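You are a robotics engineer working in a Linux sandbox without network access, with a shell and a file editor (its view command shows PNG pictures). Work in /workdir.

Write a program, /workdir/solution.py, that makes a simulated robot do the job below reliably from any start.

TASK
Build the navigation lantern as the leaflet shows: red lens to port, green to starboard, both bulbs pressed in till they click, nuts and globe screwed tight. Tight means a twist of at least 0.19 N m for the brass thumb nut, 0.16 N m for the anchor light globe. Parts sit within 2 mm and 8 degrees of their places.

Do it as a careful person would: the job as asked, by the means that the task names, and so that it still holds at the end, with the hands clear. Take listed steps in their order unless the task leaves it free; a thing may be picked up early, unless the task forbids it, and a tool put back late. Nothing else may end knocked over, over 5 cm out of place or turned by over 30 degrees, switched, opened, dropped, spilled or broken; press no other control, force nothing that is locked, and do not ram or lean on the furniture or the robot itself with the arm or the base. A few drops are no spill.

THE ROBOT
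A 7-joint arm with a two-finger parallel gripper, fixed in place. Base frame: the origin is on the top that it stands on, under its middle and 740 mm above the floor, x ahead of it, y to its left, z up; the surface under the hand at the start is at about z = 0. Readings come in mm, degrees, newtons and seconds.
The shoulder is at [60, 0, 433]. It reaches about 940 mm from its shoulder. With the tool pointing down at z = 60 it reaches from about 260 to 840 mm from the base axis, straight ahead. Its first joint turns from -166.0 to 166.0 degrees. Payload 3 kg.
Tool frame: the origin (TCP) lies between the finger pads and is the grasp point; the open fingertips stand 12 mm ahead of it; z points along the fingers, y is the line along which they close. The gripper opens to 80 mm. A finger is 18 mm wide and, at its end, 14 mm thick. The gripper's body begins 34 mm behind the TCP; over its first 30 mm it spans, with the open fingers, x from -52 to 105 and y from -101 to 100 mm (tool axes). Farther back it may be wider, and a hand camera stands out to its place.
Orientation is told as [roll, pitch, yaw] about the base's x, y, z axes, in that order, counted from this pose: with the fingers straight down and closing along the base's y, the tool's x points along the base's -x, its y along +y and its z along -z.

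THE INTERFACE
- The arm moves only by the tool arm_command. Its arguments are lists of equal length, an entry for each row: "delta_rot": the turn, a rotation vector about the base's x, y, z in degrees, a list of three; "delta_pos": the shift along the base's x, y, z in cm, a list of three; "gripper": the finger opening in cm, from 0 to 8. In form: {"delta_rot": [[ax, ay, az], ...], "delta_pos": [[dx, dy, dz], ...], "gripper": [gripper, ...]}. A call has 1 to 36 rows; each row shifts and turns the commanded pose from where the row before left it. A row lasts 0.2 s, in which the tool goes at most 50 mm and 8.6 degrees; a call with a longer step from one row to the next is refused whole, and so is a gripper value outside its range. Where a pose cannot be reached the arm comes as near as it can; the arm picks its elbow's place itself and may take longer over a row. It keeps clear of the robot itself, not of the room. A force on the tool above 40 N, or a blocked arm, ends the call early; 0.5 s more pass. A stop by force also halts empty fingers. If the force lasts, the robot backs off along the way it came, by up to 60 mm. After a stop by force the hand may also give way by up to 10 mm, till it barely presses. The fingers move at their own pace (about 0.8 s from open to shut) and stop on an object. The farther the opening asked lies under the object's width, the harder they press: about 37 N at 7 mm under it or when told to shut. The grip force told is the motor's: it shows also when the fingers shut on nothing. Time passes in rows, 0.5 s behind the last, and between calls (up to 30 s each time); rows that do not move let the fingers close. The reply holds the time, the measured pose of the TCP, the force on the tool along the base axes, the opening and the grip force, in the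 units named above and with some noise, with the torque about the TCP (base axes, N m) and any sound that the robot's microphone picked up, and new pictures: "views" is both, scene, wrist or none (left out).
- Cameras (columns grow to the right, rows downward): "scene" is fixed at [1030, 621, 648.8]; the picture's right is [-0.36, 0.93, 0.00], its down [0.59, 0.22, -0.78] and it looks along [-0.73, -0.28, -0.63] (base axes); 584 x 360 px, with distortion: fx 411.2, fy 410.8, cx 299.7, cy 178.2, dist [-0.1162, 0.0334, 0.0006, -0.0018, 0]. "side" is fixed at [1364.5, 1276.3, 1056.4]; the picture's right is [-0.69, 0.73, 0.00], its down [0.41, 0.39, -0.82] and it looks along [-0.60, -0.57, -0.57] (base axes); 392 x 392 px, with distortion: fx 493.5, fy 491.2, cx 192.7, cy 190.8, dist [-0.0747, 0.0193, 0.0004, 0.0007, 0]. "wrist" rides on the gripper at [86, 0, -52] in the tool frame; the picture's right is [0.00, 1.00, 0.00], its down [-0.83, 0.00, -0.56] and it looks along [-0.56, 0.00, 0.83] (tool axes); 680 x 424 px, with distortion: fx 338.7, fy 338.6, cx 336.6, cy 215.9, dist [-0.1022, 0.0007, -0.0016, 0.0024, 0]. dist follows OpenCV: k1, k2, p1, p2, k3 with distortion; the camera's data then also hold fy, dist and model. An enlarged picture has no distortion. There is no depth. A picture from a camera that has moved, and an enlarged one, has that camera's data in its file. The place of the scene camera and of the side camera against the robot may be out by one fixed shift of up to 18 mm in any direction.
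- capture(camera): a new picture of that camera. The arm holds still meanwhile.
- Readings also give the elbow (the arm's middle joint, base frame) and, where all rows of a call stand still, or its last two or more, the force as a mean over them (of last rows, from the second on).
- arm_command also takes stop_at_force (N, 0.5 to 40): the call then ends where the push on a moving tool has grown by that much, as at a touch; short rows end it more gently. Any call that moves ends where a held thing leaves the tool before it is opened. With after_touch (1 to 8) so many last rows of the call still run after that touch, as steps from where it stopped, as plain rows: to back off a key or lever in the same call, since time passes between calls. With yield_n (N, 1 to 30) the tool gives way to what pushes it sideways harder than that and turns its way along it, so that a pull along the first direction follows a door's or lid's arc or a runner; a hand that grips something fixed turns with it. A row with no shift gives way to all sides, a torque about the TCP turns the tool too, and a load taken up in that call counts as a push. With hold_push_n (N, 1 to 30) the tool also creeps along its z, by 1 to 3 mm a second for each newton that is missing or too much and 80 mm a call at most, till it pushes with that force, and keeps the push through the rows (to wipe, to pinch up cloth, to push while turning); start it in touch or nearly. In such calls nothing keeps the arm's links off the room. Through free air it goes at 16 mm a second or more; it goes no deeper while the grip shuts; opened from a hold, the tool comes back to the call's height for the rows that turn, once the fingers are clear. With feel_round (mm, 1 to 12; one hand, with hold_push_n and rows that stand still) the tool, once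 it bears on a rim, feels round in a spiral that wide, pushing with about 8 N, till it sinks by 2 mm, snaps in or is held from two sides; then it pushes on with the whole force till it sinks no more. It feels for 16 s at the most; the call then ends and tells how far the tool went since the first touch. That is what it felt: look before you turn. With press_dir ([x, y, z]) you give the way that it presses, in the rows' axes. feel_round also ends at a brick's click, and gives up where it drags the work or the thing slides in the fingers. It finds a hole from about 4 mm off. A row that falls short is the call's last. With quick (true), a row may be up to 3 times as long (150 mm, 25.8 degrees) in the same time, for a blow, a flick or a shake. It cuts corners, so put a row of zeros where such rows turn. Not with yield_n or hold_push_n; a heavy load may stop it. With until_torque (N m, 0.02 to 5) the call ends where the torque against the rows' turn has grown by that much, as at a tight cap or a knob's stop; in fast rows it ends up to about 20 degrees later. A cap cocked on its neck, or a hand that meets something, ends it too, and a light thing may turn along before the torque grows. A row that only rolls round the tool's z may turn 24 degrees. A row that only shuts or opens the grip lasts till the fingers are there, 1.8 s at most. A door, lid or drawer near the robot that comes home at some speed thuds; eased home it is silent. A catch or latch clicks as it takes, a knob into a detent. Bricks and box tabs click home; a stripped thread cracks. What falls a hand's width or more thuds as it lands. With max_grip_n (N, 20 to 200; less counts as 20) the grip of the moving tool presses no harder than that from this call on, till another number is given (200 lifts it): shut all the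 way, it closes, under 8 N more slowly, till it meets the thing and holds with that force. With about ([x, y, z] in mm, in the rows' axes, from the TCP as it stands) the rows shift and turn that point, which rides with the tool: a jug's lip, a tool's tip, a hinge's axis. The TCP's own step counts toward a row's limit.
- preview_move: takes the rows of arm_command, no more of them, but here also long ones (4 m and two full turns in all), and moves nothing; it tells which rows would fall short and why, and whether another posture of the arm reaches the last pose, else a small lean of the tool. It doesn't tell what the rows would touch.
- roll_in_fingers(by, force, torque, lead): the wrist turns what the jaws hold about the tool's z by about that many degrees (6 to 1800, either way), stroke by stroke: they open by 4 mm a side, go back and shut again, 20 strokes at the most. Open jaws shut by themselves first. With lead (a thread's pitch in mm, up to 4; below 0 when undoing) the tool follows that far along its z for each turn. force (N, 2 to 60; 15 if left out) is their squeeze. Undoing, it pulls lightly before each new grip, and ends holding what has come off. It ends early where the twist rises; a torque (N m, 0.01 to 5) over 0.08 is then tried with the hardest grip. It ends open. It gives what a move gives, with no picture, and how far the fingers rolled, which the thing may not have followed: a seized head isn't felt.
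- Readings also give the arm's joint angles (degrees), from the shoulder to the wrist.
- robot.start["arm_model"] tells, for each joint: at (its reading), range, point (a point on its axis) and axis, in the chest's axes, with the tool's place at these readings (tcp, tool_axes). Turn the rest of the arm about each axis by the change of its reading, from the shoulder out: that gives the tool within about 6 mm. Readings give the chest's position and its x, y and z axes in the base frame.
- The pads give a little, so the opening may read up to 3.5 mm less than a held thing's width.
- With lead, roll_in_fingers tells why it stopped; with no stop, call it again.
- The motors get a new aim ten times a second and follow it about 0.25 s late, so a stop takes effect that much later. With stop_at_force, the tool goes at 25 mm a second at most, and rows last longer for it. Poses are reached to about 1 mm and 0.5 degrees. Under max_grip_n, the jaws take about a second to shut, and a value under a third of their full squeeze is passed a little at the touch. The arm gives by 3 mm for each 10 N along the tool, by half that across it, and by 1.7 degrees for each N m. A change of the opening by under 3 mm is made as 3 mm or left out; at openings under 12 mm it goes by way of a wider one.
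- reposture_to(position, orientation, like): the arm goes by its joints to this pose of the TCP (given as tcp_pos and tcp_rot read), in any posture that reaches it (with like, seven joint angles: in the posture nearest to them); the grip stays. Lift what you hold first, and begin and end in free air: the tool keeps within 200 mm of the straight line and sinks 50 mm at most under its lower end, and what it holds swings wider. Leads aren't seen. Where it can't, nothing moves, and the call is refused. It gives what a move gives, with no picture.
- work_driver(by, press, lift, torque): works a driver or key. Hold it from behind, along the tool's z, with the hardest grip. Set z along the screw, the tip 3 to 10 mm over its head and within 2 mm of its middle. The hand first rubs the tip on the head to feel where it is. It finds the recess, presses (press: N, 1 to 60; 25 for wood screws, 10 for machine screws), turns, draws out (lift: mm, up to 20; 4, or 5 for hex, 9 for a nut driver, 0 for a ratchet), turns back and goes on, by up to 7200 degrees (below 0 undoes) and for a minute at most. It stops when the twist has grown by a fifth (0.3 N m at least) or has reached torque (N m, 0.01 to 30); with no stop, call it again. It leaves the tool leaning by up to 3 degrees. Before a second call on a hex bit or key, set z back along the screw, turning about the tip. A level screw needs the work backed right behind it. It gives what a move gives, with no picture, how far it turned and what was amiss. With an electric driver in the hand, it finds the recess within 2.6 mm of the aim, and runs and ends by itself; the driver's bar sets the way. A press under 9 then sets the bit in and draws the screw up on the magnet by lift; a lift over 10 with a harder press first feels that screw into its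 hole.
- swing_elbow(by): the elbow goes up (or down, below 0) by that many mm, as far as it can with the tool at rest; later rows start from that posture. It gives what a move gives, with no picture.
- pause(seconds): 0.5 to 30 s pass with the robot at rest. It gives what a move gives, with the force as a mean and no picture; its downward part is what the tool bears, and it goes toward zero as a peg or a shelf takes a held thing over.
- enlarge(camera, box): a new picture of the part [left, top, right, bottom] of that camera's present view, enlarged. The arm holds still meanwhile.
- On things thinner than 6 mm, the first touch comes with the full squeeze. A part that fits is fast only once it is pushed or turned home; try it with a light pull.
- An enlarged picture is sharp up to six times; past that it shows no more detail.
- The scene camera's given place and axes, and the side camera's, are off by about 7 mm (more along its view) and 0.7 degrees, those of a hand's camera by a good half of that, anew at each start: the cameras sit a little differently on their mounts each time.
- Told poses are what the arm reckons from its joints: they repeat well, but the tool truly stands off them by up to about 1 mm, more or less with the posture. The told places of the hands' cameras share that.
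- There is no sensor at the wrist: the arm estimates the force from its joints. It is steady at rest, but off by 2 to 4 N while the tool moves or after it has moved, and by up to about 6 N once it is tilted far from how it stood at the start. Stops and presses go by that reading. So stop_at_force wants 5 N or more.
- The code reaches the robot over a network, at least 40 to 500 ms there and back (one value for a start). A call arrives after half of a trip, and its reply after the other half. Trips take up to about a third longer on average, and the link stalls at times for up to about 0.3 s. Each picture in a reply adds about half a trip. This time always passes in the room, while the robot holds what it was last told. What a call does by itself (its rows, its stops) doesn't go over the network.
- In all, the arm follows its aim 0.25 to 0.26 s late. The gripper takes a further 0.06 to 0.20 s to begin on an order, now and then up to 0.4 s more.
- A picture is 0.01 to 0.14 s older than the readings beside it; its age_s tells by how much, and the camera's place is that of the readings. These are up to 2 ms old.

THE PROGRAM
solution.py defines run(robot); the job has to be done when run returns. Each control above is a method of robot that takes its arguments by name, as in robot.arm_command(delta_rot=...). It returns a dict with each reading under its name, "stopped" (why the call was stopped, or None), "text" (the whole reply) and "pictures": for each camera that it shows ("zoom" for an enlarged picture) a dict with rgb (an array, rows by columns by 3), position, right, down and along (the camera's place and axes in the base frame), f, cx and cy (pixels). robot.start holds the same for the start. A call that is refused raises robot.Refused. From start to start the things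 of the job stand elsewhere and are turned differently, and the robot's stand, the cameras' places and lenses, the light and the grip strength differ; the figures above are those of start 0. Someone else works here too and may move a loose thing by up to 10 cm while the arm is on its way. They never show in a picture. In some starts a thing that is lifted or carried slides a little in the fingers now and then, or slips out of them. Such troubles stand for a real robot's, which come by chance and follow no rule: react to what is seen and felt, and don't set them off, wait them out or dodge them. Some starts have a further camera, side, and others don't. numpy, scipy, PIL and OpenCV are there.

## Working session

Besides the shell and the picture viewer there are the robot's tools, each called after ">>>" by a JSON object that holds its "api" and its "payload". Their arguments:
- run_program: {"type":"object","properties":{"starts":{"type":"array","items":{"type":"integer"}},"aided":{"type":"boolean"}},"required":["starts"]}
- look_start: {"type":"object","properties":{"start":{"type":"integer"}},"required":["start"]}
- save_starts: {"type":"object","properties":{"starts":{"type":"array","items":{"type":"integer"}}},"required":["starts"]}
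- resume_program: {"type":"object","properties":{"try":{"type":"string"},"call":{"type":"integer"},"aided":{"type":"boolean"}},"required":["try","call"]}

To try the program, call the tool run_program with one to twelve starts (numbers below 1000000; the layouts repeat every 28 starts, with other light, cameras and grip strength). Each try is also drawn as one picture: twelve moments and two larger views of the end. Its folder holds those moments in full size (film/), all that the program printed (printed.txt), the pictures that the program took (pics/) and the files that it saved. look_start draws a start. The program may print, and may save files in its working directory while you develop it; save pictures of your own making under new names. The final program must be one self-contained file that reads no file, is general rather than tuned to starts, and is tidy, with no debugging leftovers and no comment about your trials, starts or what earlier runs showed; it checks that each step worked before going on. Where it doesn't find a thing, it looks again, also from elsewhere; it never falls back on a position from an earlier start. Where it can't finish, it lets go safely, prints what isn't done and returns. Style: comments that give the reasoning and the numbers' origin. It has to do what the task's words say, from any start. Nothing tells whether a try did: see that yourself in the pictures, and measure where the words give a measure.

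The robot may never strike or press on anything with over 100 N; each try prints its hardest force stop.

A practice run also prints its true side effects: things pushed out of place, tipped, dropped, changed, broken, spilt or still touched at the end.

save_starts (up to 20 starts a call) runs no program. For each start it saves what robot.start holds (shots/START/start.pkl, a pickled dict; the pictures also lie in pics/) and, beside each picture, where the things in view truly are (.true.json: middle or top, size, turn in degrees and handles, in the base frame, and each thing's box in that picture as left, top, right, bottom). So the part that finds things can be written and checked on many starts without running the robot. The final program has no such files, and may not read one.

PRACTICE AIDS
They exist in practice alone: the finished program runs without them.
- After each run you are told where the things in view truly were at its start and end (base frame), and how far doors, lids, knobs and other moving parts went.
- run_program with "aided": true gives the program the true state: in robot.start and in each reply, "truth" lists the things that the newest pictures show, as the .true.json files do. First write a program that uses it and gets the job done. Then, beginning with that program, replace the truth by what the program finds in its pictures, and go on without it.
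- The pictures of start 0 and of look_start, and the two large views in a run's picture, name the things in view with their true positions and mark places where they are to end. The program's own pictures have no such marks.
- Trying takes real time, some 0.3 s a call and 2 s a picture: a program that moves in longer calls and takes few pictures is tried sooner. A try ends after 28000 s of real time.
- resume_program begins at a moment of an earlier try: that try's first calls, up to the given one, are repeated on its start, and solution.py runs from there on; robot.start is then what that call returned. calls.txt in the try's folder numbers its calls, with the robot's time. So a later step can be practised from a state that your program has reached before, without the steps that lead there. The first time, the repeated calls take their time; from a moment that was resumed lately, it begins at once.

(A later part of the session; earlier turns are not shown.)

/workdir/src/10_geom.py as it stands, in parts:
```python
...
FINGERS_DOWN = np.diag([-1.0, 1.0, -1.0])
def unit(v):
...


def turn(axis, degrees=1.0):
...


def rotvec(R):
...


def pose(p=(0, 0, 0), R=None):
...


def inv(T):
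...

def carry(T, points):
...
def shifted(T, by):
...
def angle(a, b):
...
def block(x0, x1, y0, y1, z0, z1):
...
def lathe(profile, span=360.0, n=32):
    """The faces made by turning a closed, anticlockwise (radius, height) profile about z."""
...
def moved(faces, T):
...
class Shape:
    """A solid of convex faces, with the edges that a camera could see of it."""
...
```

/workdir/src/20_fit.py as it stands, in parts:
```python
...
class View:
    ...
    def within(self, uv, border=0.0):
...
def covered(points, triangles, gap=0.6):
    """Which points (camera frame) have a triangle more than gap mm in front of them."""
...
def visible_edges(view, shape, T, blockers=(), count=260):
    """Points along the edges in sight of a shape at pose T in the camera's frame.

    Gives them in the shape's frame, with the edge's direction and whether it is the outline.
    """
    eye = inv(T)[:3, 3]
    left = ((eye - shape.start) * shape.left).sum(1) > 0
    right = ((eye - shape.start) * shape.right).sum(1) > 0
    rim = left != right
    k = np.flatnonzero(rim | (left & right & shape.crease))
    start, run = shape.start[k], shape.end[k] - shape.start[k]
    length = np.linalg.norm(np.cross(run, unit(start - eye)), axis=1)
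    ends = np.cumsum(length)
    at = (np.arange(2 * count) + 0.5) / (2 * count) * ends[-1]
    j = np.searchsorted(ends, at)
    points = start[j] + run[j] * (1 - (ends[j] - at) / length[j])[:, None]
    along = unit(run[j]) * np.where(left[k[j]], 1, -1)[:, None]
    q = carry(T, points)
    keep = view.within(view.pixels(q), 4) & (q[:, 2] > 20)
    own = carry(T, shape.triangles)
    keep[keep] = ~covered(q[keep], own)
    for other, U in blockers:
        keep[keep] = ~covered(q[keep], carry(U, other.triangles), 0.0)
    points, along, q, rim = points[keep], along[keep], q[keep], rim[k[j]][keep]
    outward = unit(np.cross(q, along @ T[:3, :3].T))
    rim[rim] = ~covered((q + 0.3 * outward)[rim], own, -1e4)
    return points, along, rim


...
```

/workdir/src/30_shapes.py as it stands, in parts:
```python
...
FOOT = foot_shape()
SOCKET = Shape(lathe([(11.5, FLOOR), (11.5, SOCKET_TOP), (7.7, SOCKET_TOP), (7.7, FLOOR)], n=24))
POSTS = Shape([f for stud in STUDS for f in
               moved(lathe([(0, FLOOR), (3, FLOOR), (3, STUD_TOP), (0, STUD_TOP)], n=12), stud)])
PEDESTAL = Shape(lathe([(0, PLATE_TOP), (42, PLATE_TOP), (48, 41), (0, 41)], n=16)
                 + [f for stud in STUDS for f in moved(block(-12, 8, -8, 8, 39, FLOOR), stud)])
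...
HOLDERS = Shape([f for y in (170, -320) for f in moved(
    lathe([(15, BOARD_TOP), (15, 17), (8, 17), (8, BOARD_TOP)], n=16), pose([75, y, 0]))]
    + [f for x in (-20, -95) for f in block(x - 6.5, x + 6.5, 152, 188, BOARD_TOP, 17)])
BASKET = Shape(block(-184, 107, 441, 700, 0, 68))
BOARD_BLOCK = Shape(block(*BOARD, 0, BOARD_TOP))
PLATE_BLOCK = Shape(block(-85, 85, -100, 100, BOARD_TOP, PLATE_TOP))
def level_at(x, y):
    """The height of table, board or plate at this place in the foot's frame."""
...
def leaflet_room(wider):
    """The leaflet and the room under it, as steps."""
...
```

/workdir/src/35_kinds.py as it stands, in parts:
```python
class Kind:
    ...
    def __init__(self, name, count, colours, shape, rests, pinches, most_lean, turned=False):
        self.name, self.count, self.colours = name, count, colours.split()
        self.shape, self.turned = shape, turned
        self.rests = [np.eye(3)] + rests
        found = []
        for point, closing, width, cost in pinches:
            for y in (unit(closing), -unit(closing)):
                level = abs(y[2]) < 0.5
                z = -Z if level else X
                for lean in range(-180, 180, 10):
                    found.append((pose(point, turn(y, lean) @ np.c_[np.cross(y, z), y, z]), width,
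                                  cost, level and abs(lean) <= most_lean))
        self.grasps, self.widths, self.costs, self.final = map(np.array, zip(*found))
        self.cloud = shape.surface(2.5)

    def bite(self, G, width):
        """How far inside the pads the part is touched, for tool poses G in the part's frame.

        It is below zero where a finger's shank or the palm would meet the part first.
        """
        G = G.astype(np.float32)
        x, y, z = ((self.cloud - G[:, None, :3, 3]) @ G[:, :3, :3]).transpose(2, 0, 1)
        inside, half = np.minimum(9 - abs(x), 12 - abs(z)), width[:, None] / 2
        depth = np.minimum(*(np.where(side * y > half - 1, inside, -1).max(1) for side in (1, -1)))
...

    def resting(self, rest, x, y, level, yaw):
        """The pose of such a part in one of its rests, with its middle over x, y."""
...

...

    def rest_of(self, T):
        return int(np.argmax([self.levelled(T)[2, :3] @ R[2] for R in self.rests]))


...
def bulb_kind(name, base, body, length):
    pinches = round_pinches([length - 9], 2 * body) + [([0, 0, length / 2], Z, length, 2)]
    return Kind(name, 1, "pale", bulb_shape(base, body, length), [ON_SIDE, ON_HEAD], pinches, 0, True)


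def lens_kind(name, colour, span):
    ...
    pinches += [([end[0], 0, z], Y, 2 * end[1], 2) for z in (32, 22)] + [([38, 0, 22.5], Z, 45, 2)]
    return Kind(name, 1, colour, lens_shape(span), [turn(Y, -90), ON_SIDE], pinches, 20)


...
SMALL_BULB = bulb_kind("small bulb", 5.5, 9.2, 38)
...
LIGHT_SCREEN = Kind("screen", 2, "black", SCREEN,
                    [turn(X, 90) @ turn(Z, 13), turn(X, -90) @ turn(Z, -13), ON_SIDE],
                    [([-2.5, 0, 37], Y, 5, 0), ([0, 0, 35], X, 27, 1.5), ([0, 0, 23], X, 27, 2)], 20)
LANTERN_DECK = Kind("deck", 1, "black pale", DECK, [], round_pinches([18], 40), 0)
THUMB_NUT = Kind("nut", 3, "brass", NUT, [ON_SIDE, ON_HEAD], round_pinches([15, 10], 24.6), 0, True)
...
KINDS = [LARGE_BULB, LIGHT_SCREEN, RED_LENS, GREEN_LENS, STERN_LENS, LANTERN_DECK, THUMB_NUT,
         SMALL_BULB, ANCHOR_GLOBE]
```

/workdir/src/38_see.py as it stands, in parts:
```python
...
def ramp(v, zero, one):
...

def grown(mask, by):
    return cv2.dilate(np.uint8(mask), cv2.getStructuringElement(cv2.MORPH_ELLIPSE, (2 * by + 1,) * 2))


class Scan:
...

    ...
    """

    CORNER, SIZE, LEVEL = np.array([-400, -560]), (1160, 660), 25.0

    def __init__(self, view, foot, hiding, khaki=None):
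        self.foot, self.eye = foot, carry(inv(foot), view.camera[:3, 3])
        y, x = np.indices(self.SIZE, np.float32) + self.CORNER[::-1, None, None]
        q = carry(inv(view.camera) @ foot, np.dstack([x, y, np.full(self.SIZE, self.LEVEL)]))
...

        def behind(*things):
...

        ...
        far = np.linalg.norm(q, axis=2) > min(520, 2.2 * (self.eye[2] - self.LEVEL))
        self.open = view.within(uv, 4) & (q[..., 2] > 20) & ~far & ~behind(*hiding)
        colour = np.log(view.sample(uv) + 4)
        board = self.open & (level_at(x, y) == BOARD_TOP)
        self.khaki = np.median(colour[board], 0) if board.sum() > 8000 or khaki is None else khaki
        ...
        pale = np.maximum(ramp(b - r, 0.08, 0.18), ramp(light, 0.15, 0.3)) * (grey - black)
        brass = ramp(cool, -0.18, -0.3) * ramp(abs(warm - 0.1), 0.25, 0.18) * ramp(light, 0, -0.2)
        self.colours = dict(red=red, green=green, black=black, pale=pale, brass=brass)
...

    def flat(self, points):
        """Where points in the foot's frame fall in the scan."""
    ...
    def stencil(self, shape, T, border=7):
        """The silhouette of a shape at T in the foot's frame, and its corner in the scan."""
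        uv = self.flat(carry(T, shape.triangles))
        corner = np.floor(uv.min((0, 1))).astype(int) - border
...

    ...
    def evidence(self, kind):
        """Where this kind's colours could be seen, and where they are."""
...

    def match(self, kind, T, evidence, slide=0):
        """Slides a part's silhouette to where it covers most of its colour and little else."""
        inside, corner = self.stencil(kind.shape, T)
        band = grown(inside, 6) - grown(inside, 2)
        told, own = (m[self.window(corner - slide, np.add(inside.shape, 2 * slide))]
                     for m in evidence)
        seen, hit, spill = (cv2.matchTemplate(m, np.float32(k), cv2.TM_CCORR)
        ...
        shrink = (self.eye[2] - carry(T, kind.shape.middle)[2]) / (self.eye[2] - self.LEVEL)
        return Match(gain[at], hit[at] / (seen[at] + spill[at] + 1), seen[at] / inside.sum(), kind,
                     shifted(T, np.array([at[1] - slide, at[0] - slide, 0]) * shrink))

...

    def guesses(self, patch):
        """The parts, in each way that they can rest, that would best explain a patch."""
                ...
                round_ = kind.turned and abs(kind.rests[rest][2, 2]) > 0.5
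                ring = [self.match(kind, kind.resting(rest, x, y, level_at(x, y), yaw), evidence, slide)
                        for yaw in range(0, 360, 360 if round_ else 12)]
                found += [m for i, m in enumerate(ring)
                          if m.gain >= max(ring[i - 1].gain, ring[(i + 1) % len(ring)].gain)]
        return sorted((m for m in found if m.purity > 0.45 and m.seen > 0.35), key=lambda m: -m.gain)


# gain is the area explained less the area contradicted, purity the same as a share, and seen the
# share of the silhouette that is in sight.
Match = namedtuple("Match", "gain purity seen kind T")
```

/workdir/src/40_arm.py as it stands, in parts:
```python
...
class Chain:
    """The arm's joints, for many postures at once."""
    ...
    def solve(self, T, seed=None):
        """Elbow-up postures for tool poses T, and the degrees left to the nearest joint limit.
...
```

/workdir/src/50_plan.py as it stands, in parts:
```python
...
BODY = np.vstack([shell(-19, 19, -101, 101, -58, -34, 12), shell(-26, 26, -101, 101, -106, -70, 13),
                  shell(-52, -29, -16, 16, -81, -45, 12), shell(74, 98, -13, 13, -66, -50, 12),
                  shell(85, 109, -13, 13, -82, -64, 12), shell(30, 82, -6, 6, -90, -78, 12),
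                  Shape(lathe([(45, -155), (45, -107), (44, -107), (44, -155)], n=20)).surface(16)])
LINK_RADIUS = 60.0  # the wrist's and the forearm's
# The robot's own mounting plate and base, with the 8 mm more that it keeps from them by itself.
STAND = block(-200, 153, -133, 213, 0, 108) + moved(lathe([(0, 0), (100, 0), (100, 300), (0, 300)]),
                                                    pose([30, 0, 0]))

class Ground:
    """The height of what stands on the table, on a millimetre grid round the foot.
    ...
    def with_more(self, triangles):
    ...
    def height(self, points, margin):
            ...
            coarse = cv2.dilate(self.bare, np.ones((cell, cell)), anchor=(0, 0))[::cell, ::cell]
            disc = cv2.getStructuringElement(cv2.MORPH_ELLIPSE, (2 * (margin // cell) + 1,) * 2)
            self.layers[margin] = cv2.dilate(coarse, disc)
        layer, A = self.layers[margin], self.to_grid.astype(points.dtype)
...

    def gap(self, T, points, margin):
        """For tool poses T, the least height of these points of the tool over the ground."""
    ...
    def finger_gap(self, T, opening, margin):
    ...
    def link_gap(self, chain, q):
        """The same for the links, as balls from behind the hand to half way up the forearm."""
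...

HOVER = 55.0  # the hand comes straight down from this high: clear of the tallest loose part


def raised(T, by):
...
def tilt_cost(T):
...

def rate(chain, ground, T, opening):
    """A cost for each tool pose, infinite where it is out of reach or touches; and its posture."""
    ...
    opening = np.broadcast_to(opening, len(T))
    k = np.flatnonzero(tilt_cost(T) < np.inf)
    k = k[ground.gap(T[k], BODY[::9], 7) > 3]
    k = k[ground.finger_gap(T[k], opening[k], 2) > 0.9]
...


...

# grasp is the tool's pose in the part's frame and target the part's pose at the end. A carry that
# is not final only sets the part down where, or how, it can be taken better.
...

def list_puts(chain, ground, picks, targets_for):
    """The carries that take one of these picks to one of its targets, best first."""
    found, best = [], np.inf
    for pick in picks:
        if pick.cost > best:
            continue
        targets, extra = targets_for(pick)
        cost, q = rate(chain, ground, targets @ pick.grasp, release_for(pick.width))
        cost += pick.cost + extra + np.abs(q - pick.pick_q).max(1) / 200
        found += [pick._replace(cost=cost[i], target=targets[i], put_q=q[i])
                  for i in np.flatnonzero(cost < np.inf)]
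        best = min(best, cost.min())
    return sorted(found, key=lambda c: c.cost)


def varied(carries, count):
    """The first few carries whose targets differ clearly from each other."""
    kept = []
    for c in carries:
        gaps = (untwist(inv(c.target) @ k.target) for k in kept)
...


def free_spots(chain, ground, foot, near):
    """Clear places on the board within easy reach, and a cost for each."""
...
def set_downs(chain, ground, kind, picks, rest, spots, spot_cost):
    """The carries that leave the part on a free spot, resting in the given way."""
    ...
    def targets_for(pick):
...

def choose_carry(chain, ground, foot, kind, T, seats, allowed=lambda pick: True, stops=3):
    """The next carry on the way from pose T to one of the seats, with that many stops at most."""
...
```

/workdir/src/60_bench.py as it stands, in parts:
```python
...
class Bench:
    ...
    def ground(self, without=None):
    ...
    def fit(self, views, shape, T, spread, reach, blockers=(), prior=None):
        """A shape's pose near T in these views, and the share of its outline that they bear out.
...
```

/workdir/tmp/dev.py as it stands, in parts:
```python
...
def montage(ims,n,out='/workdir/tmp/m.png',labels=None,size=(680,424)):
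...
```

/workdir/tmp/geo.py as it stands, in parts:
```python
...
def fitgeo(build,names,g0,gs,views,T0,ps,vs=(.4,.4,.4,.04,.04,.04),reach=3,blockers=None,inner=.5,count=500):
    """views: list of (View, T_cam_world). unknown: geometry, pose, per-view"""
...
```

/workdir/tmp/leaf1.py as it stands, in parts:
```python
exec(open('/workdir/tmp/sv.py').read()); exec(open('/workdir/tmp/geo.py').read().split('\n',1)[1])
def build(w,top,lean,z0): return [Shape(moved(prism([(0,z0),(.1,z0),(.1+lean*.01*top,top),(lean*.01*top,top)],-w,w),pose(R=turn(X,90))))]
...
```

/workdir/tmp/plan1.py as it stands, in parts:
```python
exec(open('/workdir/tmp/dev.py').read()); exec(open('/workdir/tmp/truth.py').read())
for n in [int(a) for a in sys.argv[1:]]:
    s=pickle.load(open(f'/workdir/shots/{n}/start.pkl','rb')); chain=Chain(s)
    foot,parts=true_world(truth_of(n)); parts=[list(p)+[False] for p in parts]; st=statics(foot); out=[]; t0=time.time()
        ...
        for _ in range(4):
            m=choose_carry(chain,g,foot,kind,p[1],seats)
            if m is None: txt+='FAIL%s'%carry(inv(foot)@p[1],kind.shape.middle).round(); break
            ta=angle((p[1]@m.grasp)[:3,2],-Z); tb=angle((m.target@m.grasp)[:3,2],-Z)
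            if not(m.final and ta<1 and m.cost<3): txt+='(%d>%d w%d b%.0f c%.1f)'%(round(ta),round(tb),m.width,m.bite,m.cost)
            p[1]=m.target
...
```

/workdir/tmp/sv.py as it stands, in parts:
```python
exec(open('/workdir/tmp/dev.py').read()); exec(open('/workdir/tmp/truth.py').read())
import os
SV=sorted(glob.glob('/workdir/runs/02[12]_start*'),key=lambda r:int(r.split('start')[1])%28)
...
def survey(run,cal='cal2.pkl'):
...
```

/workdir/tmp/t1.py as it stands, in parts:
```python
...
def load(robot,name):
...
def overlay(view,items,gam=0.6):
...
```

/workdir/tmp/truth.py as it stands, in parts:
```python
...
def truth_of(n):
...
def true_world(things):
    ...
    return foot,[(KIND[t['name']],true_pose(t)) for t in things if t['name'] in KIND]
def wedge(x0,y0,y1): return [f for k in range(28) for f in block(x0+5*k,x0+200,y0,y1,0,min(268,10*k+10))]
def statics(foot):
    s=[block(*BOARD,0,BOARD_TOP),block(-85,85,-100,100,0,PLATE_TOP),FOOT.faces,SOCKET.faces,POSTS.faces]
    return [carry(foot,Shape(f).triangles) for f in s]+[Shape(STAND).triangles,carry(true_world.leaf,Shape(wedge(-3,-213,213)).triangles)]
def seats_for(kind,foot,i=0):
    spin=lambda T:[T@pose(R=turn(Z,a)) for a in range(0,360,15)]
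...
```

```bash
cd /workdir
python - <<'E'
p='src/20_fit.py'; s=open(p).read()
s=s.replace('''    for other, U in blockers:
        keep[keep] = ~covered(q[keep], carry(U, other.triangles), 0.0)
''','''    here = carry(T, shape.middle)
    for other, U in blockers:
        there = carry(U, other.middle)
        aside = np.linalg.norm(there - here * np.clip(there @ here / (here @ here), 0, 1))
        if aside < shape.radius + other.radius:
            keep[keep] = ~covered(q[keep], carry(U, other.triangles), 0.0)
''')
open(p,'w').write(s)

p='src/38_see.py'; s=open(p).read()
s=s.replace('CORNER, SIZE, LEVEL = np.array([-400, -560]), (1160, 660), 25.0','CORNER, SIZE, LEVEL = np.array([-380, -480]), (1040, 620), 25.0')
s=s.replace('''        self.foot, self.eye = foot, carry(inv(foot), view.camera[:3, 3])
''','''        self.view, self.foot, self.eye = view, foot, carry(inv(foot), view.camera[:3, 3])
''')
s=s.replace('''        brass = ramp(cool''','''        # A bulb's yellow dots look like the board: close them.
        pale = np.minimum(cv2.morphologyEx(pale, cv2.MORPH_CLOSE, disc(3)), grey - black)
        brass = ramp(cool''')
s=s.replace('''def grown(mask, by):
    return cv2.dilate(np.uint8(mask), cv2.getStructuringElement(cv2.MORPH_ELLIPSE, (2 * by + 1,) * 2))
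''','''def disc(radius):
    return cv2.getStructuringElement(cv2.MORPH_ELLIPSE, (2 * radius + 1,) * 2)


def grown(mask, by):
    return cv2.dilate(np.uint8(mask), disc(by))


# gain is the area explained less the area contradicted, purity the same as a share, and seen the
# share of the silhouette that is in sight.
Match = namedtuple("Match", "gain purity seen kind T")
''')
s=s[:s.index('\n\n# gain is the area explained less the area contradicted, purity the same as a share, and seen the\n# share of the silhouette that is in sight.\nMatch = namedtuple("Match", "gain purity seen kind T")\n',s.index('def guesses'))]
s=s.replace('''        self.open = view.within(uv, 4) & (q[..., 2] > 20) & ~far & ~behind(*hiding)
''','''        self.open = view.within(uv, 4) & (q[..., 2] > 20) & ~far & ~behind(*hiding)
        self.open[[0, -1]] = self.open[:, [0, -1]] = False
''')
s=s.replace('''        """The silhouette of a shape at T in the foot's frame, and its corner in the scan."""
        uv = self.flat(carry(T, shape.triangles))''','''        """The silhouette of a shape at pose T, and its corner in the scan."""
        uv = self.flat(carry(inv(self.foot) @ T, shape.triangles))''')
s=s.replace('''    def match(self, kind, T, evidence, slide=0):
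        """Slides a part's silhouette to where it covers most of its colour and little else."""
''','''    def match(self, kind, T, slide=0, evidence=None):
        """Slides a part's silhouette to where it covers most of its colour and little else."""
''').replace("for m in evidence)","for m in evidence or self.evidence(kind))")
s=s.replace('''        return Match(gain[at], hit[at] / (seen[at] + spill[at] + 1), seen[at] / inside.sum(), kind,
                     shifted(T, np.array([at[1] - slide, at[0] - slide, 0]) * shrink))''','''        return Match(gain[at], hit[at] / (seen[at] + spill[at] + 1), seen[at] / inside.sum(), kind,
                     shifted(T, self.foot[:3, :2] @ np.subtract(at[::-1], slide) * shrink))''')
s=s.replace('''                ring = [self.match(kind, kind.resting(rest, x, y, level_at(x, y), yaw), evidence, slide)
                        for yaw in range(0, 360, 360 if round_ else 12)]''','''                ring = [self.match(kind, self.foot @ kind.resting(rest, x, y, level_at(x, y), yaw),
                                   slide, evidence) for yaw in range(0, 360, 360 if round_ else 12)]''')
s=s.replace("return sorted((m for m in found if m.purity > 0.45 and m.seen > 0.35), key=lambda m: -m.gain)","return sorted((m for m in found if m.purity > 0.4 and m.seen > 0.35), key=lambda m: -m.gain)")
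open(p,'w').write(s.rstrip('\n')+'\n')

p='src/35_kinds.py'; s=open(p).read()
old=s[s.index('    def bite(self'):s.index('    def resting(')]
new='''    def bite(self, G):
        """For tool poses G in the part's frame: how far to each side it reaches between the
        fingers, and how far inside the pads they first touch it (below zero: not with the pads).
        """
        G = G.astype(np.float32)
        x, y, z = ((self.cloud - G[:, None, :3, 3]) @ G[:, :3, :3]).transpose(2, 0, 1)
        between = np.where((abs(x) < 9) & (z < 12), [y, -y], -99)
        sides = between.max(2)
        inside = np.where(between > sides[..., None] - 0.7, np.minimum(9 - abs(x), 12 - abs(z)), -1)
        on_palm = ((abs(x) < 20) & (z < -31)).any(1)
        return sides, np.where(on_palm, -1, inside.max(2).min(0))

'''
s=s.replace(old,new)
s=s.replace('''    def rest_of(self, T):''','''    def oddness(self, T):
        """Bulbs mostly lie and the other parts stand; an odd rest needs better evidence."""
        rest = self.rest_of(T)
        return float(rest == 2 if "bulb" in self.name else rest != 0)

    def rest_of(self, T):''')
open(p,'w').write(s)

p='src/50_plan.py'; s=open(p).read()
s=s.replace('''STAND = block(-200, 153, -133, 213, 0, 108) + moved(lathe([(0, 0), (100, 0), (100, 300), (0, 300)]),
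                                                    pose([30, 0, 0]))''','''STAND = Shape(block(-200, 153, -133, 213, 0, 108)
              + moved(lathe([(0, 0), (100, 0), (100, 300), (0, 300)]), pose([30, 0, 0])))''')
s=s.replace('''            disc = cv2.getStructuringElement(cv2.MORPH_ELLIPSE, (2 * (margin // cell) + 1,) * 2)
            self.layers[margin] = cv2.dilate(coarse, disc)''','''            self.layers[margin] = cv2.dilate(coarse, disc(margin // cell))''')
old=s[s.index('# grasp is the tool'):s.index('def list_puts(')]
new='''# reach is the tool's pose in the part's frame as the fingers come down, and grasp the same once
# they have shut and squared the part. target is the part's pose at the end. A carry that is not
# final only sets the part down where, or how, it can be taken better.
Carry = namedtuple("Carry", "cost reach grasp opening width touch pick_q final target put_q",
                   defaults=(None, None))


def release_for(width):
    return np.clip(width + 8, 12, 80)


def list_picks(chain, ground, kind, T, askew=()):
    """The grasps that are possible on a part at T, as carries without a target, best first.

    askew are angles by which the fingers may stand off square, so that the part turns as they shut.
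    """
    k = np.flatnonzero(tilt_cost(T @ kind.grasps) < np.inf)
    closing = (T @ kind.grasps[k])[:, :3, 1]
    # Where a part lies at a slant, only level fingers get down to its lower edge.
    slant = (abs(closing[:, 2]) > 0.07) & (abs(closing[:, 2]) < 0.35)
    swing = np.vstack([np.tile(a * Z, (len(k), 1)) for a in (0, *askew)]
                      + [np.degrees(np.cross(closing, unit(closing * (1, 1, 0))))[slant]])
    k = np.r_[np.tile(k, 1 + len(askew)), k[slant]]
    square = T @ kind.grasps[k]
    tools = square.copy()
    tools[:, :3, :3] = turn(swing) @ square[:, :3, :3]
    off = np.linalg.norm(swing, axis=1)
    # 6 mm a side allow for what the camera and the arm err; 3 mm where that doesn't fit.
    crowded = ground.with_more(carry(T, kind.shape.triangles))
    span = kind.widths[k] + np.sin(np.radians(off)) * np.where(kind.widths[k] < 10, 18, 12)
    wide, narrow = (np.clip(span + 2 * gap, 12, 80) for gap in (6, 3))
    tight = crowded.finger_gap(tools, narrow, 2) > np.minimum(crowded.finger_gap(tools, wide, 2), 0) + 2
    tight &= crowded.finger_gap(tools, wide, 2) < 0
    opening = np.where(tight, narrow, wide)
    # On a low part the hand stays up by as much as its fingertips need.
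    lift = np.maximum(0, TIP_GAP - crowded.finger_gap(tools, opening, 2))
    cost, q = rate(chain, crowded, raised(tools, lift), opening, lift < 15)
    good = cost < np.inf
    k, square, tools, off, tight, opening, lift, cost, q = (
        v[good] for v in (k, square, tools, off, tight, opening, lift, cost, q))
    # On a very low one the fingertips go down till they touch.
    touch = (lift > 0) & (kind.bite(inv(T) @ raised(tools, lift))[1] < 4)
    reach, grasp = (inv(T) @ raised(t, lift - TIP_GAP * touch) for t in (tools, square))
    sides, bite = kind.bite(reach)
    good = (bite > (3.5 if kind.turned and not askew else 1.2)) & (sides.max(0) < opening / 2 - 1.5)
    good &= abs(kind.bite(grasp)[0].sum(0) - kind.widths[k]) < 2
    good &= ground.finger_gap(raised(tools, lift), kind.widths[k], 1) > 0.5
    cost += kind.costs[k] + lift / 4 + np.maximum(0, 6 - bite) / 2 + off / 8 + 2 * tight + touch
    return [Carry(cost[i], reach[i], grasp[i], opening[i], kind.widths[k[i]], touch[i], q[i],
                  kind.final[k[i]] and lift[i] < 3 and off[i] == 0)
            for i in np.argsort(cost) if good[i]]


'''
s=s.replace(old,new)
s=s.replace('''def rate(chain, ground, T, opening):''','''def rate(chain, ground, T, opening, wanted=True):''').replace('''    k = np.flatnonzero(tilt_cost(T) < np.inf)
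    k = k[ground.gap(T[k], BODY[::9], 7) > 3]''','''    k = np.flatnonzero((tilt_cost(T) < np.inf) & wanted)
    k = k[ground.gap(T[k], BODY[::9], 7) > 3]''')
s=s.replace('''HOVER = 55.0  # the hand comes straight down from this high: clear of the tallest loose part
''','''HOVER = 55.0  # the hand comes straight down from this high: clear of the tallest loose part
TIP_GAP = 1.2  # between the fingertips and the board: what the arm and the camera err in height
''')
old=s[s.index('def choose_carry('):]
new='''def choose_carry(chain, ground, foot, kind, T, seats, picks=None, stops=3):
    """The next carry on the way from pose T to one of the seats, with that many stops at most."""
    picks = list_picks(chain, ground, kind, T) if picks is None else picks
    if kind.rest_of(T) == 0:
        direct = list_puts(chain, ground, [p for p in picks if p.final], lambda pick: (seats, 0))
        if direct:
            return direct[0]
    if not stops or not picks:
        return None
    spots, spot_cost = free_spots(chain, ground, foot, carry(T, kind.shape.middle))
    # Upright at once if it can be done; else onto a side first, where it can be stood up.
    sides = [r for r, R in enumerate(kind.rests) if abs(R[2, 2]) < 0.5]
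    for left in range(stops if len(spots) else 0):
        for rest in sides if left else [0]:
            for option in varied(set_downs(chain, ground, kind, picks, rest, spots, spot_cost), 6):
                if choose_carry(chain, ground, foot, kind, option.target, seats, stops=left):
                    return option
    return None
'''
s=s.replace(old,new)
open(p,'w').write(s)

p='tmp/truth.py'; s=open(p).read()
old=s[s.index('def wedge('):s.index('def seats_for')]
s=s.replace(old,'''def statics(foot):
    return [carry(foot,f.triangles) for f in (BOARD_BLOCK,PLATE_BLOCK,FOOT,SOCKET,POSTS,PEDESTAL,HOLDERS,BASKET)]+[STAND.triangles,carry(true_world.leaf,leaflet_room(2).triangles)]
''')
open(p,'w').write(s)
p='tmp/plan1.py'; s=open(p).read()
s=s.replace("m=choose_carry(chain,g,foot,kind,p[1],seats)\n","m=choose_carry(chain,g,foot,kind,p[1],seats) or choose_carry(chain,g,foot,kind,p[1],seats,list_picks(chain,g,kind,p[1],(-20,20,-35,35)))\n")
s=s.replace("if not(m.final and ta<1 and m.cost<3): txt+='(%d>%d w%d b%.0f c%.1f)'%(round(ta),round(tb),m.width,m.bite,m.cost)","if m.cost>(5 if m.final else 13) or (not m.final and not('bulb' in kind.name and _==0)): txt+='(%d>%d w%d%s a%d c%.0f)'%(round(ta),round(tb),m.width,'T'*int(m.touch),np.linalg.norm(rotvec(inv(m.reach)@m.grasp)),m.cost)")
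open(p,'w').write(s)
E
python tmp/plan1.py 0 1 2 3 4 5 6 7 8 9 10 11 12 13 > tmp/o1.txt 2>&1 & python tmp/plan1.py 14 15 16 17 18 19 20 21 22 23 24 26 27 > tmp/o2.txt 2>&1; wait; cat tmp/o1.txt tmp/o2.txt | cut -c1-260
```

```text
0 30s large bulbFAIL[118.  31.  21.]
1 45s large bulbFAIL[120. 140.  21.] green lens(20>20 w4 a0 c8) globe(20>20 w52 a0 c3)
2 36s large bulbFAIL[123. 117.  21.] nutFAIL[-150. -312.   16.] globe(10>10 w52 a0 c2)
3 49s large bulbFAIL[-13. 224.  21.] screen(20>20 w27 a0 c7) screen(0>0 w27 a0 c2) red lens(40>40 w4 a0 c12) green lens(40>40 w4 a0 c12) nutFAIL[-140. -172.   16.]
4 24s large bulbFAIL[114. 177.  21.] red lens(0>0 w4 a0 c5)
5 34s large bulbFAIL[-24. 212.  21.] screen(0>0 w27 a34 c9)(20>20 w5 a0 c6) green lens(10>10 w4 a0 c7) nut(10>10 w24 a0 c2) small bulbFAIL[-149. -240.   18.] globe(30>30 w52 a0 c6)
6 43s large bulbFAIL[115. 200.  21.] screen(10>10 w27 a0 c3)
7 38s large bulbFAIL[ 49. 138.  21.] nut(20>20 w24 a0 c3) nut(20>20 w24 a0 c3) globe(10>10 w52 a0 c3)
8 19s large bulbFAIL[ 50. 202.  21.] red lens(10>10 w58 a0 c3) small bulb(31>60 w18T a0 c12)
9 30s large bulbFAIL[-68. 141.  21.] screenFAIL[-237.  232.    5.] screen(10>10 w27 a0 c4) small bulb(20>70 w18 a0 c10)
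10 34s large bulbFAIL[127. 161.  21.] stern lens(10>10 w4 a0 c5) globe(10>10 w52 a0 c2)
11 51s large bulbFAIL[ 97. 205.  21.] red lens(20>20 w58 a19 c10) small bulb(50>40 w18 a0 c9)
12 39s large bulbFAIL[122.  82.  21.] screen(0>0 w27 a0 c4)
13 18s large bulbFAIL[-16. 131.  21.] nutFAIL[-150. -309.   16.] nut(20>20 w24 a0 c3) nut(20>20 w24 a0 c3) globe(10>10 w52 a0 c3)
14 13s large bulbFAIL[112.  13.  21.] stern lens(10>10 w67 a0 c3)
15 10s large bulbFAIL[133.  78.  21.]
16 6s large bulb(20>70 w24 a0 c12) screen(0>0 w27 a20 c5) red lens(0>0 w45 a0 c5)(30>60 w58T a0 c15) nut(20>20 w24 a0 c2) nut(20>20 w24 a0 c3) nut(20>20 w24 a0 c5)
17 36s large bulbFAIL[-18. 146.  21.] red lens(10>10 w58 a0 c3)
18 35s large bulbFAIL[126. 127.  21.] red lens(0>0 w45 a0 c6)(30>60 w58T a0 c15) nut(40>40 w24 a0 c7) nut(30>30 w24 a0 c6) small bulb(30>60 w18 a0 c11) globe(10>10 w52 a0 c2)
19 22s large bulbFAIL[138. 116.  21.] screen(30>30 w27 a0 c7) nut(20>20 w24 a0 c3) nut(20>20 w24 a0 c2) small bulb(30>60 w18 a0 c9) globe(10>10 w52 a0 c3)
20 33s large bulbFAIL[125. -70.  21.]
21 32s large bulbFAIL[  6. 171.  21.] screen(0>0 w27 a0 c4) nut(20>20 w24 a0 c4) small bulb(40>0 w38T a34 c14)(30>60 w18 a4 c10) globe(40>40 w52 a0 c8)
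22 37s large bulbFAIL[120. 175.  21.] screen(10>10 w5 a0 c5) nut(20>20 w24 a0 c2) nut(40>40 w24 a0 c8) globe(10>10 w52 a0 c3)
23 25s large bulbFAIL[-55. 163.  21.] screen(20>20 w5 a0 c8) nutFAIL[-131. -318.   16.] globe(10>10 w52 a0 c2)
24 39s large bulbFAIL[ 86. 203.  21.] small bulb(20>70 w18 a0 c10)
26 23s large bulbFAIL[130.  88.  21.] red lens(10>10 w58 a0 c3) green lens(20>20 w45T a19 c13)(30>60 w58T a0 c16) nut(20>20 w24 a0 c3) nut(10>10 w24 a0 c2) small bulb(20>70 w18 a0 c12) globe(10>10 w52 a0 c3)
27 27s large bulbFAIL[110. 156.  21.]
```

```bash
cd /workdir && sed -i 's/round_pinches(\[length - 9\], 2 \* body)/round_pinches([length - 7], 2 * body)/' src/35_kinds.py && cat > tmp/b.py <<'E'
exec(open('/workdir/tmp/dev.py').read()); exec(open('/workdir/tmp/truth.py').read())
for n,kind,at in ((2,THUMB_NUT,(-150,-312)),(3,THUMB_NUT,(-140,-172)),(23,THUMB_NUT,(-131,-318)),(5,SMALL_BULB,(-149,-240)),(9,LIGHT_SCREEN,(-237,232))):
    s=pickle.load(open(f'/workdir/shots/{n}/start.pkl','rb')); chain=Chain(s)
    foot,parts=true_world(truth_of(n)); p=min(parts,key=lambda p:np.linalg.norm(carry(inv(foot)@p[1],p[0].shape.middle)[:2]-at))
    g=Ground(foot,statics(foot)+[carry(o[1],o[0].shape.triangles) for o in parts if o is not p and KINDS.index(o[0])>KINDS.index(kind)])
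    P=list_picks(chain,g,kind,p[1]); T=p[1]@kind.grasps; k=tilt_cost(T)<np.inf; T=raised(T[k],3); q,room=chain.solve(T)
    print(n,p[1][:3,3],len(P),[(round(angle((p[1]@c.reach)[:3,2],-Z)),round(c.cost,1)) for c in P[:4]],'ik',(room>2).sum(),'body',(g.gap(T,BODY,7)>3).sum(),'both',((room>2)&(g.gap(T,BODY,7)>3)).sum(),'link',((room>2)&(g.gap(T,BODY,7)>3)&(g.link_gap(chain,q)>3)).sum())
print(chain.low,chain.high,chain.points[0])
E
python tmp/b.py
```

```text
2 [170.  83.   9.] 0 [] ik 341 body 2 both 2 link 2
3 [ 180. -377.    9.] 298 [(0, np.float64(0.0)), (0, np.float64(0.0)), (0, np.float64(0.0)), (0, np.float64(0.0))] ik 534 body 400 both 306 link 305
23 [189.  77.   9.] 0 [] ik 354 body 0 both 0 link 0
5 [154.55 164.5   18.2 ] 0 [] ik 176 body 0 both 0 link 0
9 [636.72 537.85   5.47] 2 [(0, np.float64(10.4)), (0, np.float64(10.4))] ik 18 body 12 both 2 link 2
[-164.  -99. -164.    6. -164.  -33. -209.] [164.  99. 164. 174. 164. 179. 119.] [ 59.9   -0.11 433.  ]
```

```bash
cd /workdir && cat > tmp/b.py <<'E'
exec(open('/workdir/tmp/sv.py').read())
ims=[];lab=[]
S=Shape(block(-192,145,-125,205,65,100))
for i,j in ((0,0),(1,0),(2,5),(3,6),(6,6),(11,6)):
    n,b,V=survey(SV[i]); v=V[j]; ims.append(overlay(v,[(S,inv(v.camera))],.55)); lab.append(n)
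montage(ims,3,labels=lab,size=(600,375))
E
python tmp/b.py
python - <<'E'
p='/workdir/src/50_plan.py'; s=open(p).read()
s=s.replace('''# The robot's own mounting plate and base, with the 8 mm more that it keeps from them by itself.
STAND = Shape(block(-200, 153, -133, 213, 0, 108)''','''# The robot's own mounting plate and base. With the margins below, the hand stays the 8 mm from
# them that the arm keeps by itself.
STAND = Shape(block(-194, 147, -127, 207, 0, 106)''')
old=s[s.index('def list_puts('):s.index('def varied(')]
new='''def list_puts(chain, ground, picks, targets_for):
    """The carries that take one of these picks to one of its targets, best first."""
    found, best = [], np.inf
    for pick in picks:
        if pick.cost > best:
            continue
        targets, extra = targets_for(pick)
        # What is laid on its side needs no squaring: it can be let go just as it was taken.
        upright = targets[0, 2, 2] > 0.9
        tools = raised(targets @ (pick.grasp if upright else pick.reach), TIP_GAP * pick.touch)
        cost, q = rate(chain, ground, tools, release_for(pick.width))
        cost += pick.cost + extra + np.abs(q - pick.pick_q).max(1) / 200
        found += [pick._replace(cost=cost[i], target=targets[i], put=tools[i], put_q=q[i])
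                  for i in np.flatnonzero(cost < np.inf)]
        best = min(best, cost.min())
    return sorted(found, key=lambda c: c.cost)


'''
s=s.replace(old,new).replace('''final target put_q",
                   defaults=(None, None))''','''final target put put_q",
                   defaults=(None, None, None))''')
open(p,'w').write(s)
p='/workdir/src/35_kinds.py'; s=open(p).read()
s=s.replace("for lean in range(-180, 180, 10):","for lean in np.arange(-180, 180, 7.5):").replace("pinches, 20)","pinches, 25)").replace("27, 2)], 20)","27, 2)], 25)")
open(p,'w').write(s)
E
sed -i 's/(-20,20,-35,35)/(-15,15,-30,30,-45,45)/; s/m.cost>(5 if m.final else 13)/m.cost>(8 if m.final else 13)/; s/or (not m.final and not(.bulb. in kind.name and _==0))/or (not m.final and (m.touch or m.cost>6) and not("bulb" in kind.name and _==0))/' tmp/plan1.py
python tmp/plan1.py 0 1 2 3 4 5 6 7 8 9 10 11 12 13 > tmp/o1.txt 2>&1 & python tmp/plan1.py 14 15 16 17 18 19 20 21 22 23 24 26 27 > tmp/o2.txt 2>&1; wait; cat tmp/o1.txt tmp/o2.txt | cut -c1-200 | awk 'NF>2'
```

```text
0 4s large bulb(45>45 w24 a0 c8)
1 6s large bulb(24>68 w24 a0 c11) green lens(23>23 w4 a0 c7)
2 5s large bulb(24>68 w24 a7 c14) nut(38>38 w24 a0 c8)
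3 9s screen(22>22 w27 a0 c7) red lens(37>38 w4 a0 c12) green lens(37>37 w4 a0 c12) nutFAIL[-140. -172.   16.]
4 3s large bulb(22>68 w24 a0 c18)
5 5s large bulb(30>60 w24 a0 c9) screen(7>7 w27 a44 c10) green lens(8>8 w4 a0 c9) small bulbFAIL[-149. -240.   18.]
6 4s large bulb(31>60 w24 a7 c9)
7 7s large bulb(45>45 w24 a0 c10)
8 4s small bulb(24>67 w18 a0 c11)
9 4s screen(13>13 w27T a12 c11)(26>68 w27T a12 c17) small bulb(22>68 w18 a0 c9)
10 5s large bulb(22>68 w24 a0 c10)
11 5s large bulb(30>60 w24 a0 c8) red lens(37>37 w4T a0 c14) small bulb(45>45 w18 a0 c9)
12 3s large bulb(31>60 w24 a0 c12)
13 6s large bulb(30>60 w24 a0 c10) nutFAIL[-150. -309.   16.]
14 4s large bulb(31>60 w24 a7 c9)
15 5s large bulb(30>60 w24 a0 c9)
16 6s red lens(30>60 w58T a0 c15)
17 5s large bulb(45>45 w24 a0 c8) small bulb(22>68 w18 a0 c9)
18 7s red lens(0>0 w45 a0 c6)(30>60 w58T a0 c15) nut(38>38 w24 a0 c6) small bulb(45>45 w18 a0 c12)
19 8s large bulb(45>45 w24T a15 c16) screen(30>30 w27 a0 c7) small bulb(30>60 w18 a0 c8)
20 4s large bulb(45>45 w24 a0 c9)
21 6s large bulb(45>45 w24 a0 c10) small bulb(27>23 w18T a45 c18)(45>45 w18 a0 c9) globe(38>38 w52 a0 c7)
22 6s large bulb(22>68 w24 a0 c10) nut(38>38 w24 a0 c7)
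23 3s large bulb(30>60 w24 a0 c14) nutFAIL[-131. -318.   16.]
24 4s large bulb(38>52 w24 a0 c8) small bulb(22>68 w18 a0 c9)
26 7s large bulb(30>60 w24 a0 c9) green lens(15>15 w45T a14 c13)(30>60 w58T a0 c16) small bulb(22>68 w18 a0 c11)
27 3s large bulb(30>60 w24 a0 c9)
```

View /workdir/tmp/m.png

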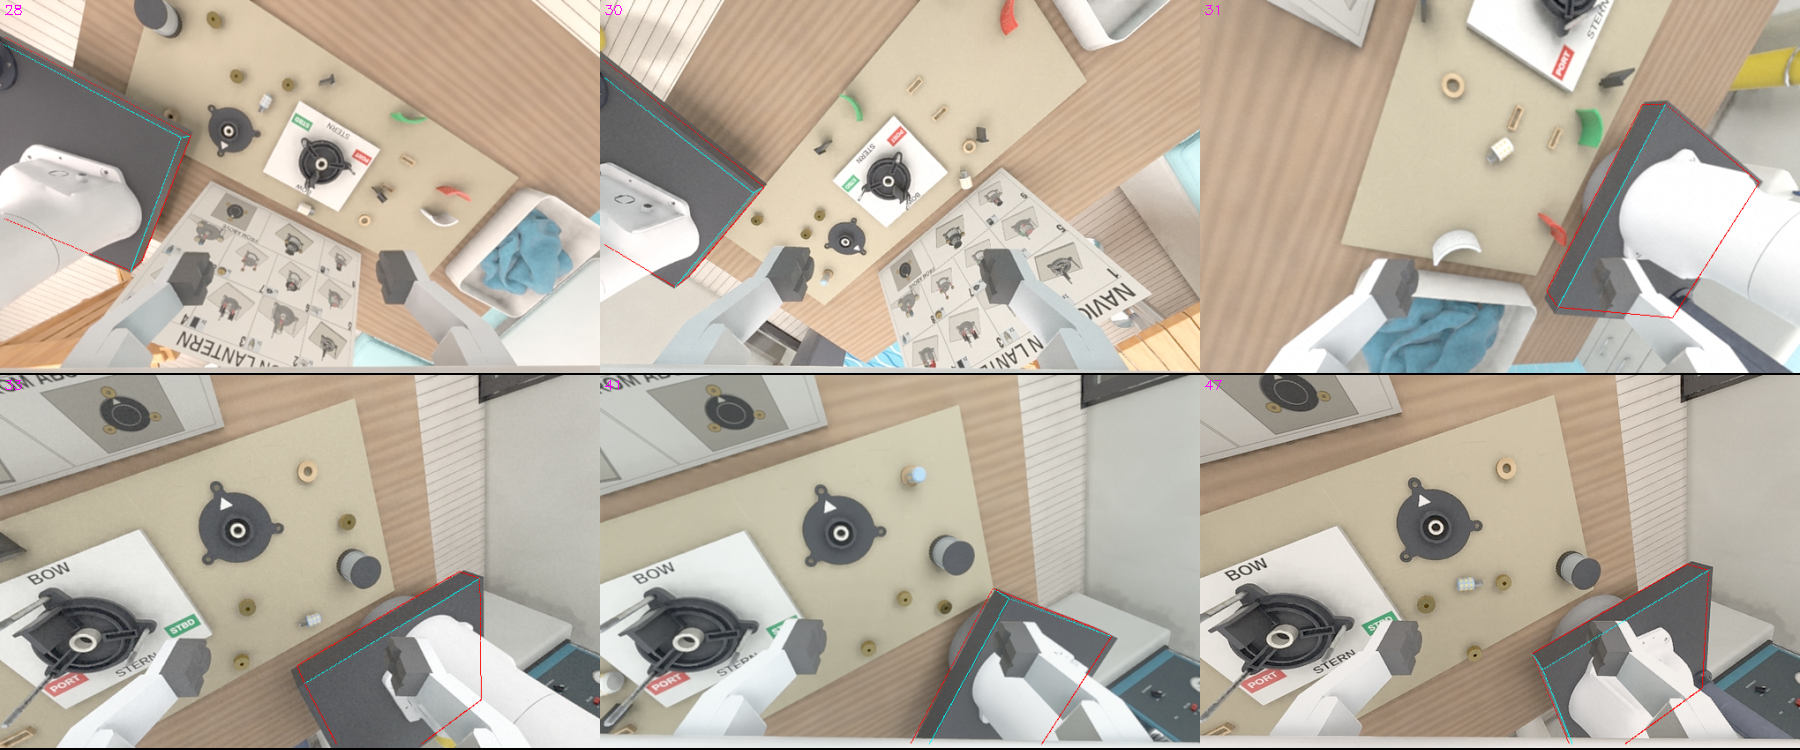

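```bash
cd /workdir && cat > tmp/b.py <<'E'
exec(open('/workdir/tmp/sv.py').read()); exec(open('/workdir/tmp/geo.py').read().split('\n',1)[1])
VV=[]
for i,js in ((0,(0,6)),(1,(0,6)),(2,(0,5)),(3,(0,6)),(4,(0,6)),(5,(0,)),(6,(6,)),(11,(0,6))):
    n,b,V=survey(SV[i]); VV+=[(V[j],inv(V[j].camera)) for j in js]
fitgeo(lambda x1,y0,y1,z0,z1:[Shape(block(-60,x1,y0,y1,z0,z1))],'x1 y0 y1 z0 z1',[145,-125,205,65,100],[5]*5,VV,pose(),[.01]*6,reach=7)
for n,kind,at in ((3,THUMB_NUT,(-140,-172)),(13,THUMB_NUT,(-150,-309)),(23,THUMB_NUT,(-131,-318)),(5,SMALL_BULB,(-149,-240))):
    s=pickle.load(open(f'/workdir/shots/{n}/start.pkl','rb')); chain=Chain(s)
    foot,parts=true_world(truth_of(n)); p=min(parts,key=lambda p:np.linalg.norm(carry(inv(foot)@p[1],p[0].shape.middle)[:2]-at))
    g=Ground(foot,statics(foot)+[carry(o[1],o[0].shape.triangles) for o in parts if o is not p and KINDS.index(o[0])>KINDS.index(kind)])
    P=list_picks(chain,g,kind,p[1]); T=p[1]@kind.grasps; k=tilt_cost(T)<np.inf; T=raised(T[k],3); q,room=chain.solve(T); ok=(room>2)&(g.gap(T,BODY,7)>3)
    print(n,carry(p[1],kind.shape.middle),len(P),'ik',(room>2).sum(),'both',ok.sum(),[round(angle(t[:3,2],-Z)) for t in T[ok][:8]],g.finger_gap(T[ok],36,2)[:8])
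    if n==3:
        for i in range(3):
            T=seats_for(kind,foot,i)@P[0].grasp; print(T[0,:3,3],chain.solve(T)[1].max(),rate(chain,g,T,32)[0].min())
E
python tmp/b.py | cut -c1-300
```

```text
x1=147.00(0.12), y0=-129.46(0.18), y1=216.00(0.15), z0=68.09(0.19), z1=101.67(0.18) | pose [-0.    0.    0.   -0.    0.01 -0.01] support [0.56, 0.52, 0.65, 0.66, 0.94, 0.64, 0.71, 0.66, 0.8, 0.68, 0.73, 0.61, 0.95, 0.6]
3 [ 180.  -377.    16.5] 371 ik 655 both 397 [22, 15, 8, 0, 15, 22, 30, 38] [3.47 4.08 4.93 6.   4.08 3.47 3.11 3.  ]
[ 377. -205.  111.] 17.542917692102492 0.0
[ 298.19 -152.34  111.  ] 2.3917132631440268 inf
[ 298.19 -257.66  111.  ] 13.128798507474329 0.23800935060474598
13 [180.  -59.   16.5] 0 ik 415 both 0 [] []
23 [189.   77.   16.5] 0 ik 409 both 0 [] []
5 [171.  155.   18.2] 0 ik 222 both 0 [] []
```

```bash
cd /workdir && cat > tmp/b.py <<'E'
exec(open('/workdir/tmp/sv.py').read()); exec(open('/workdir/tmp/geo.py').read().split('\n',1)[1])
import io,contextlib
for i,js in ((0,(0,6)),(1,(0,6)),(2,(0,5)),(3,(0,6)),(4,(0,6)),(6,(0,6)),(11,(0,6))):
    n,b,V=survey(SV[i]); VV=[(V[j],inv(V[j].camera)) for j in js]; f=io.StringIO()
    with contextlib.redirect_stdout(f): fitgeo(lambda x1,y0,y1,z0,z1:[Shape(block(-60,x1,y0,y1,z0,z1))],'x1 y0 y1 z0 z1',[147,-129,212,68,100],[5,5,5,2,.3],VV,pose(),[.01]*6,reach=10)
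    t=f.getvalue(); print(n,t.split('|')[0],t.split('support')[1].strip())
s=pickle.load(open(f'/workdir/shots/2/start.pkl','rb')); chain=Chain(s)
ST=Shape(block(-194,149,-131,218,0,106)+moved(lathe([(0,0),(66,0),(66,300),(0,300)]),pose([60,0,0])))
g=Ground(pose([300,0,0]),[ST.triangles,Shape(block(-500,700,-600,600,0,9)).triangles])
for p in ((170,83),(180,-59),(189,77)):
    P=[(t,y,z) for t in np.arange(-70,70.1,5) for y in range(0,360,5) for z in (24,28,31)]
    T=np.array([pose([*p,z],turn(Z,y)@FINGERS_DOWN@turn(Y,t)) for t,y,z in P]); k=np.flatnonzero(g.gap(T,BODY,7)>2); q,room=chain.solve(T[k]); ok=room>2
    P=np.array(P)[k][ok]; r2=chain.solve(raised(T[k][ok],20),q[ok])[1]
    print(p,len(k),[(float(t),P[(P[:,0]==t)&(r2>1),1].min(),P[(P[:,0]==t)&(r2>1),1].max(),P[(P[:,0]==t)&(r2>1),2].min()) for t in np.unique(P[r2>1,0])].__repr__().replace('np.float64','').replace('.0',''))
E
python tmp/b.py | cut -c1-420
```

```text
28 x1=146.48(0.26), y0=-130.90(0.79), y1=215.00(0.44), z0=66.26(0.35), z1=100.21(0.26)  [0.56, 0.51]
30 x1=146.04(0.32), y0=-130.51(0.67), y1=216.44(0.39), z0=67.07(0.32), z1=100.57(0.26)  [0.65, 0.66]
31 x1=148.05(0.33), y0=-128.84(0.38), y1=216.49(0.55), z0=67.03(0.33), z1=100.41(0.26)  [0.94, 0.64]
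33 x1=145.73(0.31), y0=-132.18(0.66), y1=215.54(0.39), z0=66.68(0.32), z1=100.31(0.26)  [0.71, 0.66]
7 x1=149.18(0.40), y0=-130.02(0.39), y1=214.44(0.43), z0=66.99(0.32), z1=100.27(0.26)  [0.81, 0.69]
41 x1=143.89(0.46), y0=-128.00(0.52), y1=218.90(0.71), z0=66.44(0.36), z1=100.11(0.28)  [1.0, 0.62]
47 x1=144.96(0.32), y0=-127.92(0.54), y1=198.86(1.38), z0=65.98(0.36), z1=100.00(0.27)  [0.94, 0.61]
(170, 83) 77 [(30, (0), (355), (28)), (35, (0), (355), (28)), (40, (0), (355), (24)), (45, (0), (355), (24)), (50, (0), (355), (24)), (55, (0), (355), (28))]
(180, -59) 144 [(-35, (170), (195), (28)), (-30, (180), (180), (24)), (30, (0), (10), (28)), (35, (0), (355), (28)), (40, (0), (355), (24)), (45, (0), (355), (24)), (50, (0), (355), (24)), (55, (0), (355), (28))]
(189, 77) 202 [(-35, (180), (200), (28)), (-25, (195), (195), (24)), (30, (0), (355), (28)), (35, (0), (355), (24)), (40, (0), (355), (24)), (45, (0), (355), (24)), (50, (0), (355), (24)), (55, (0), (355), (28))]
```

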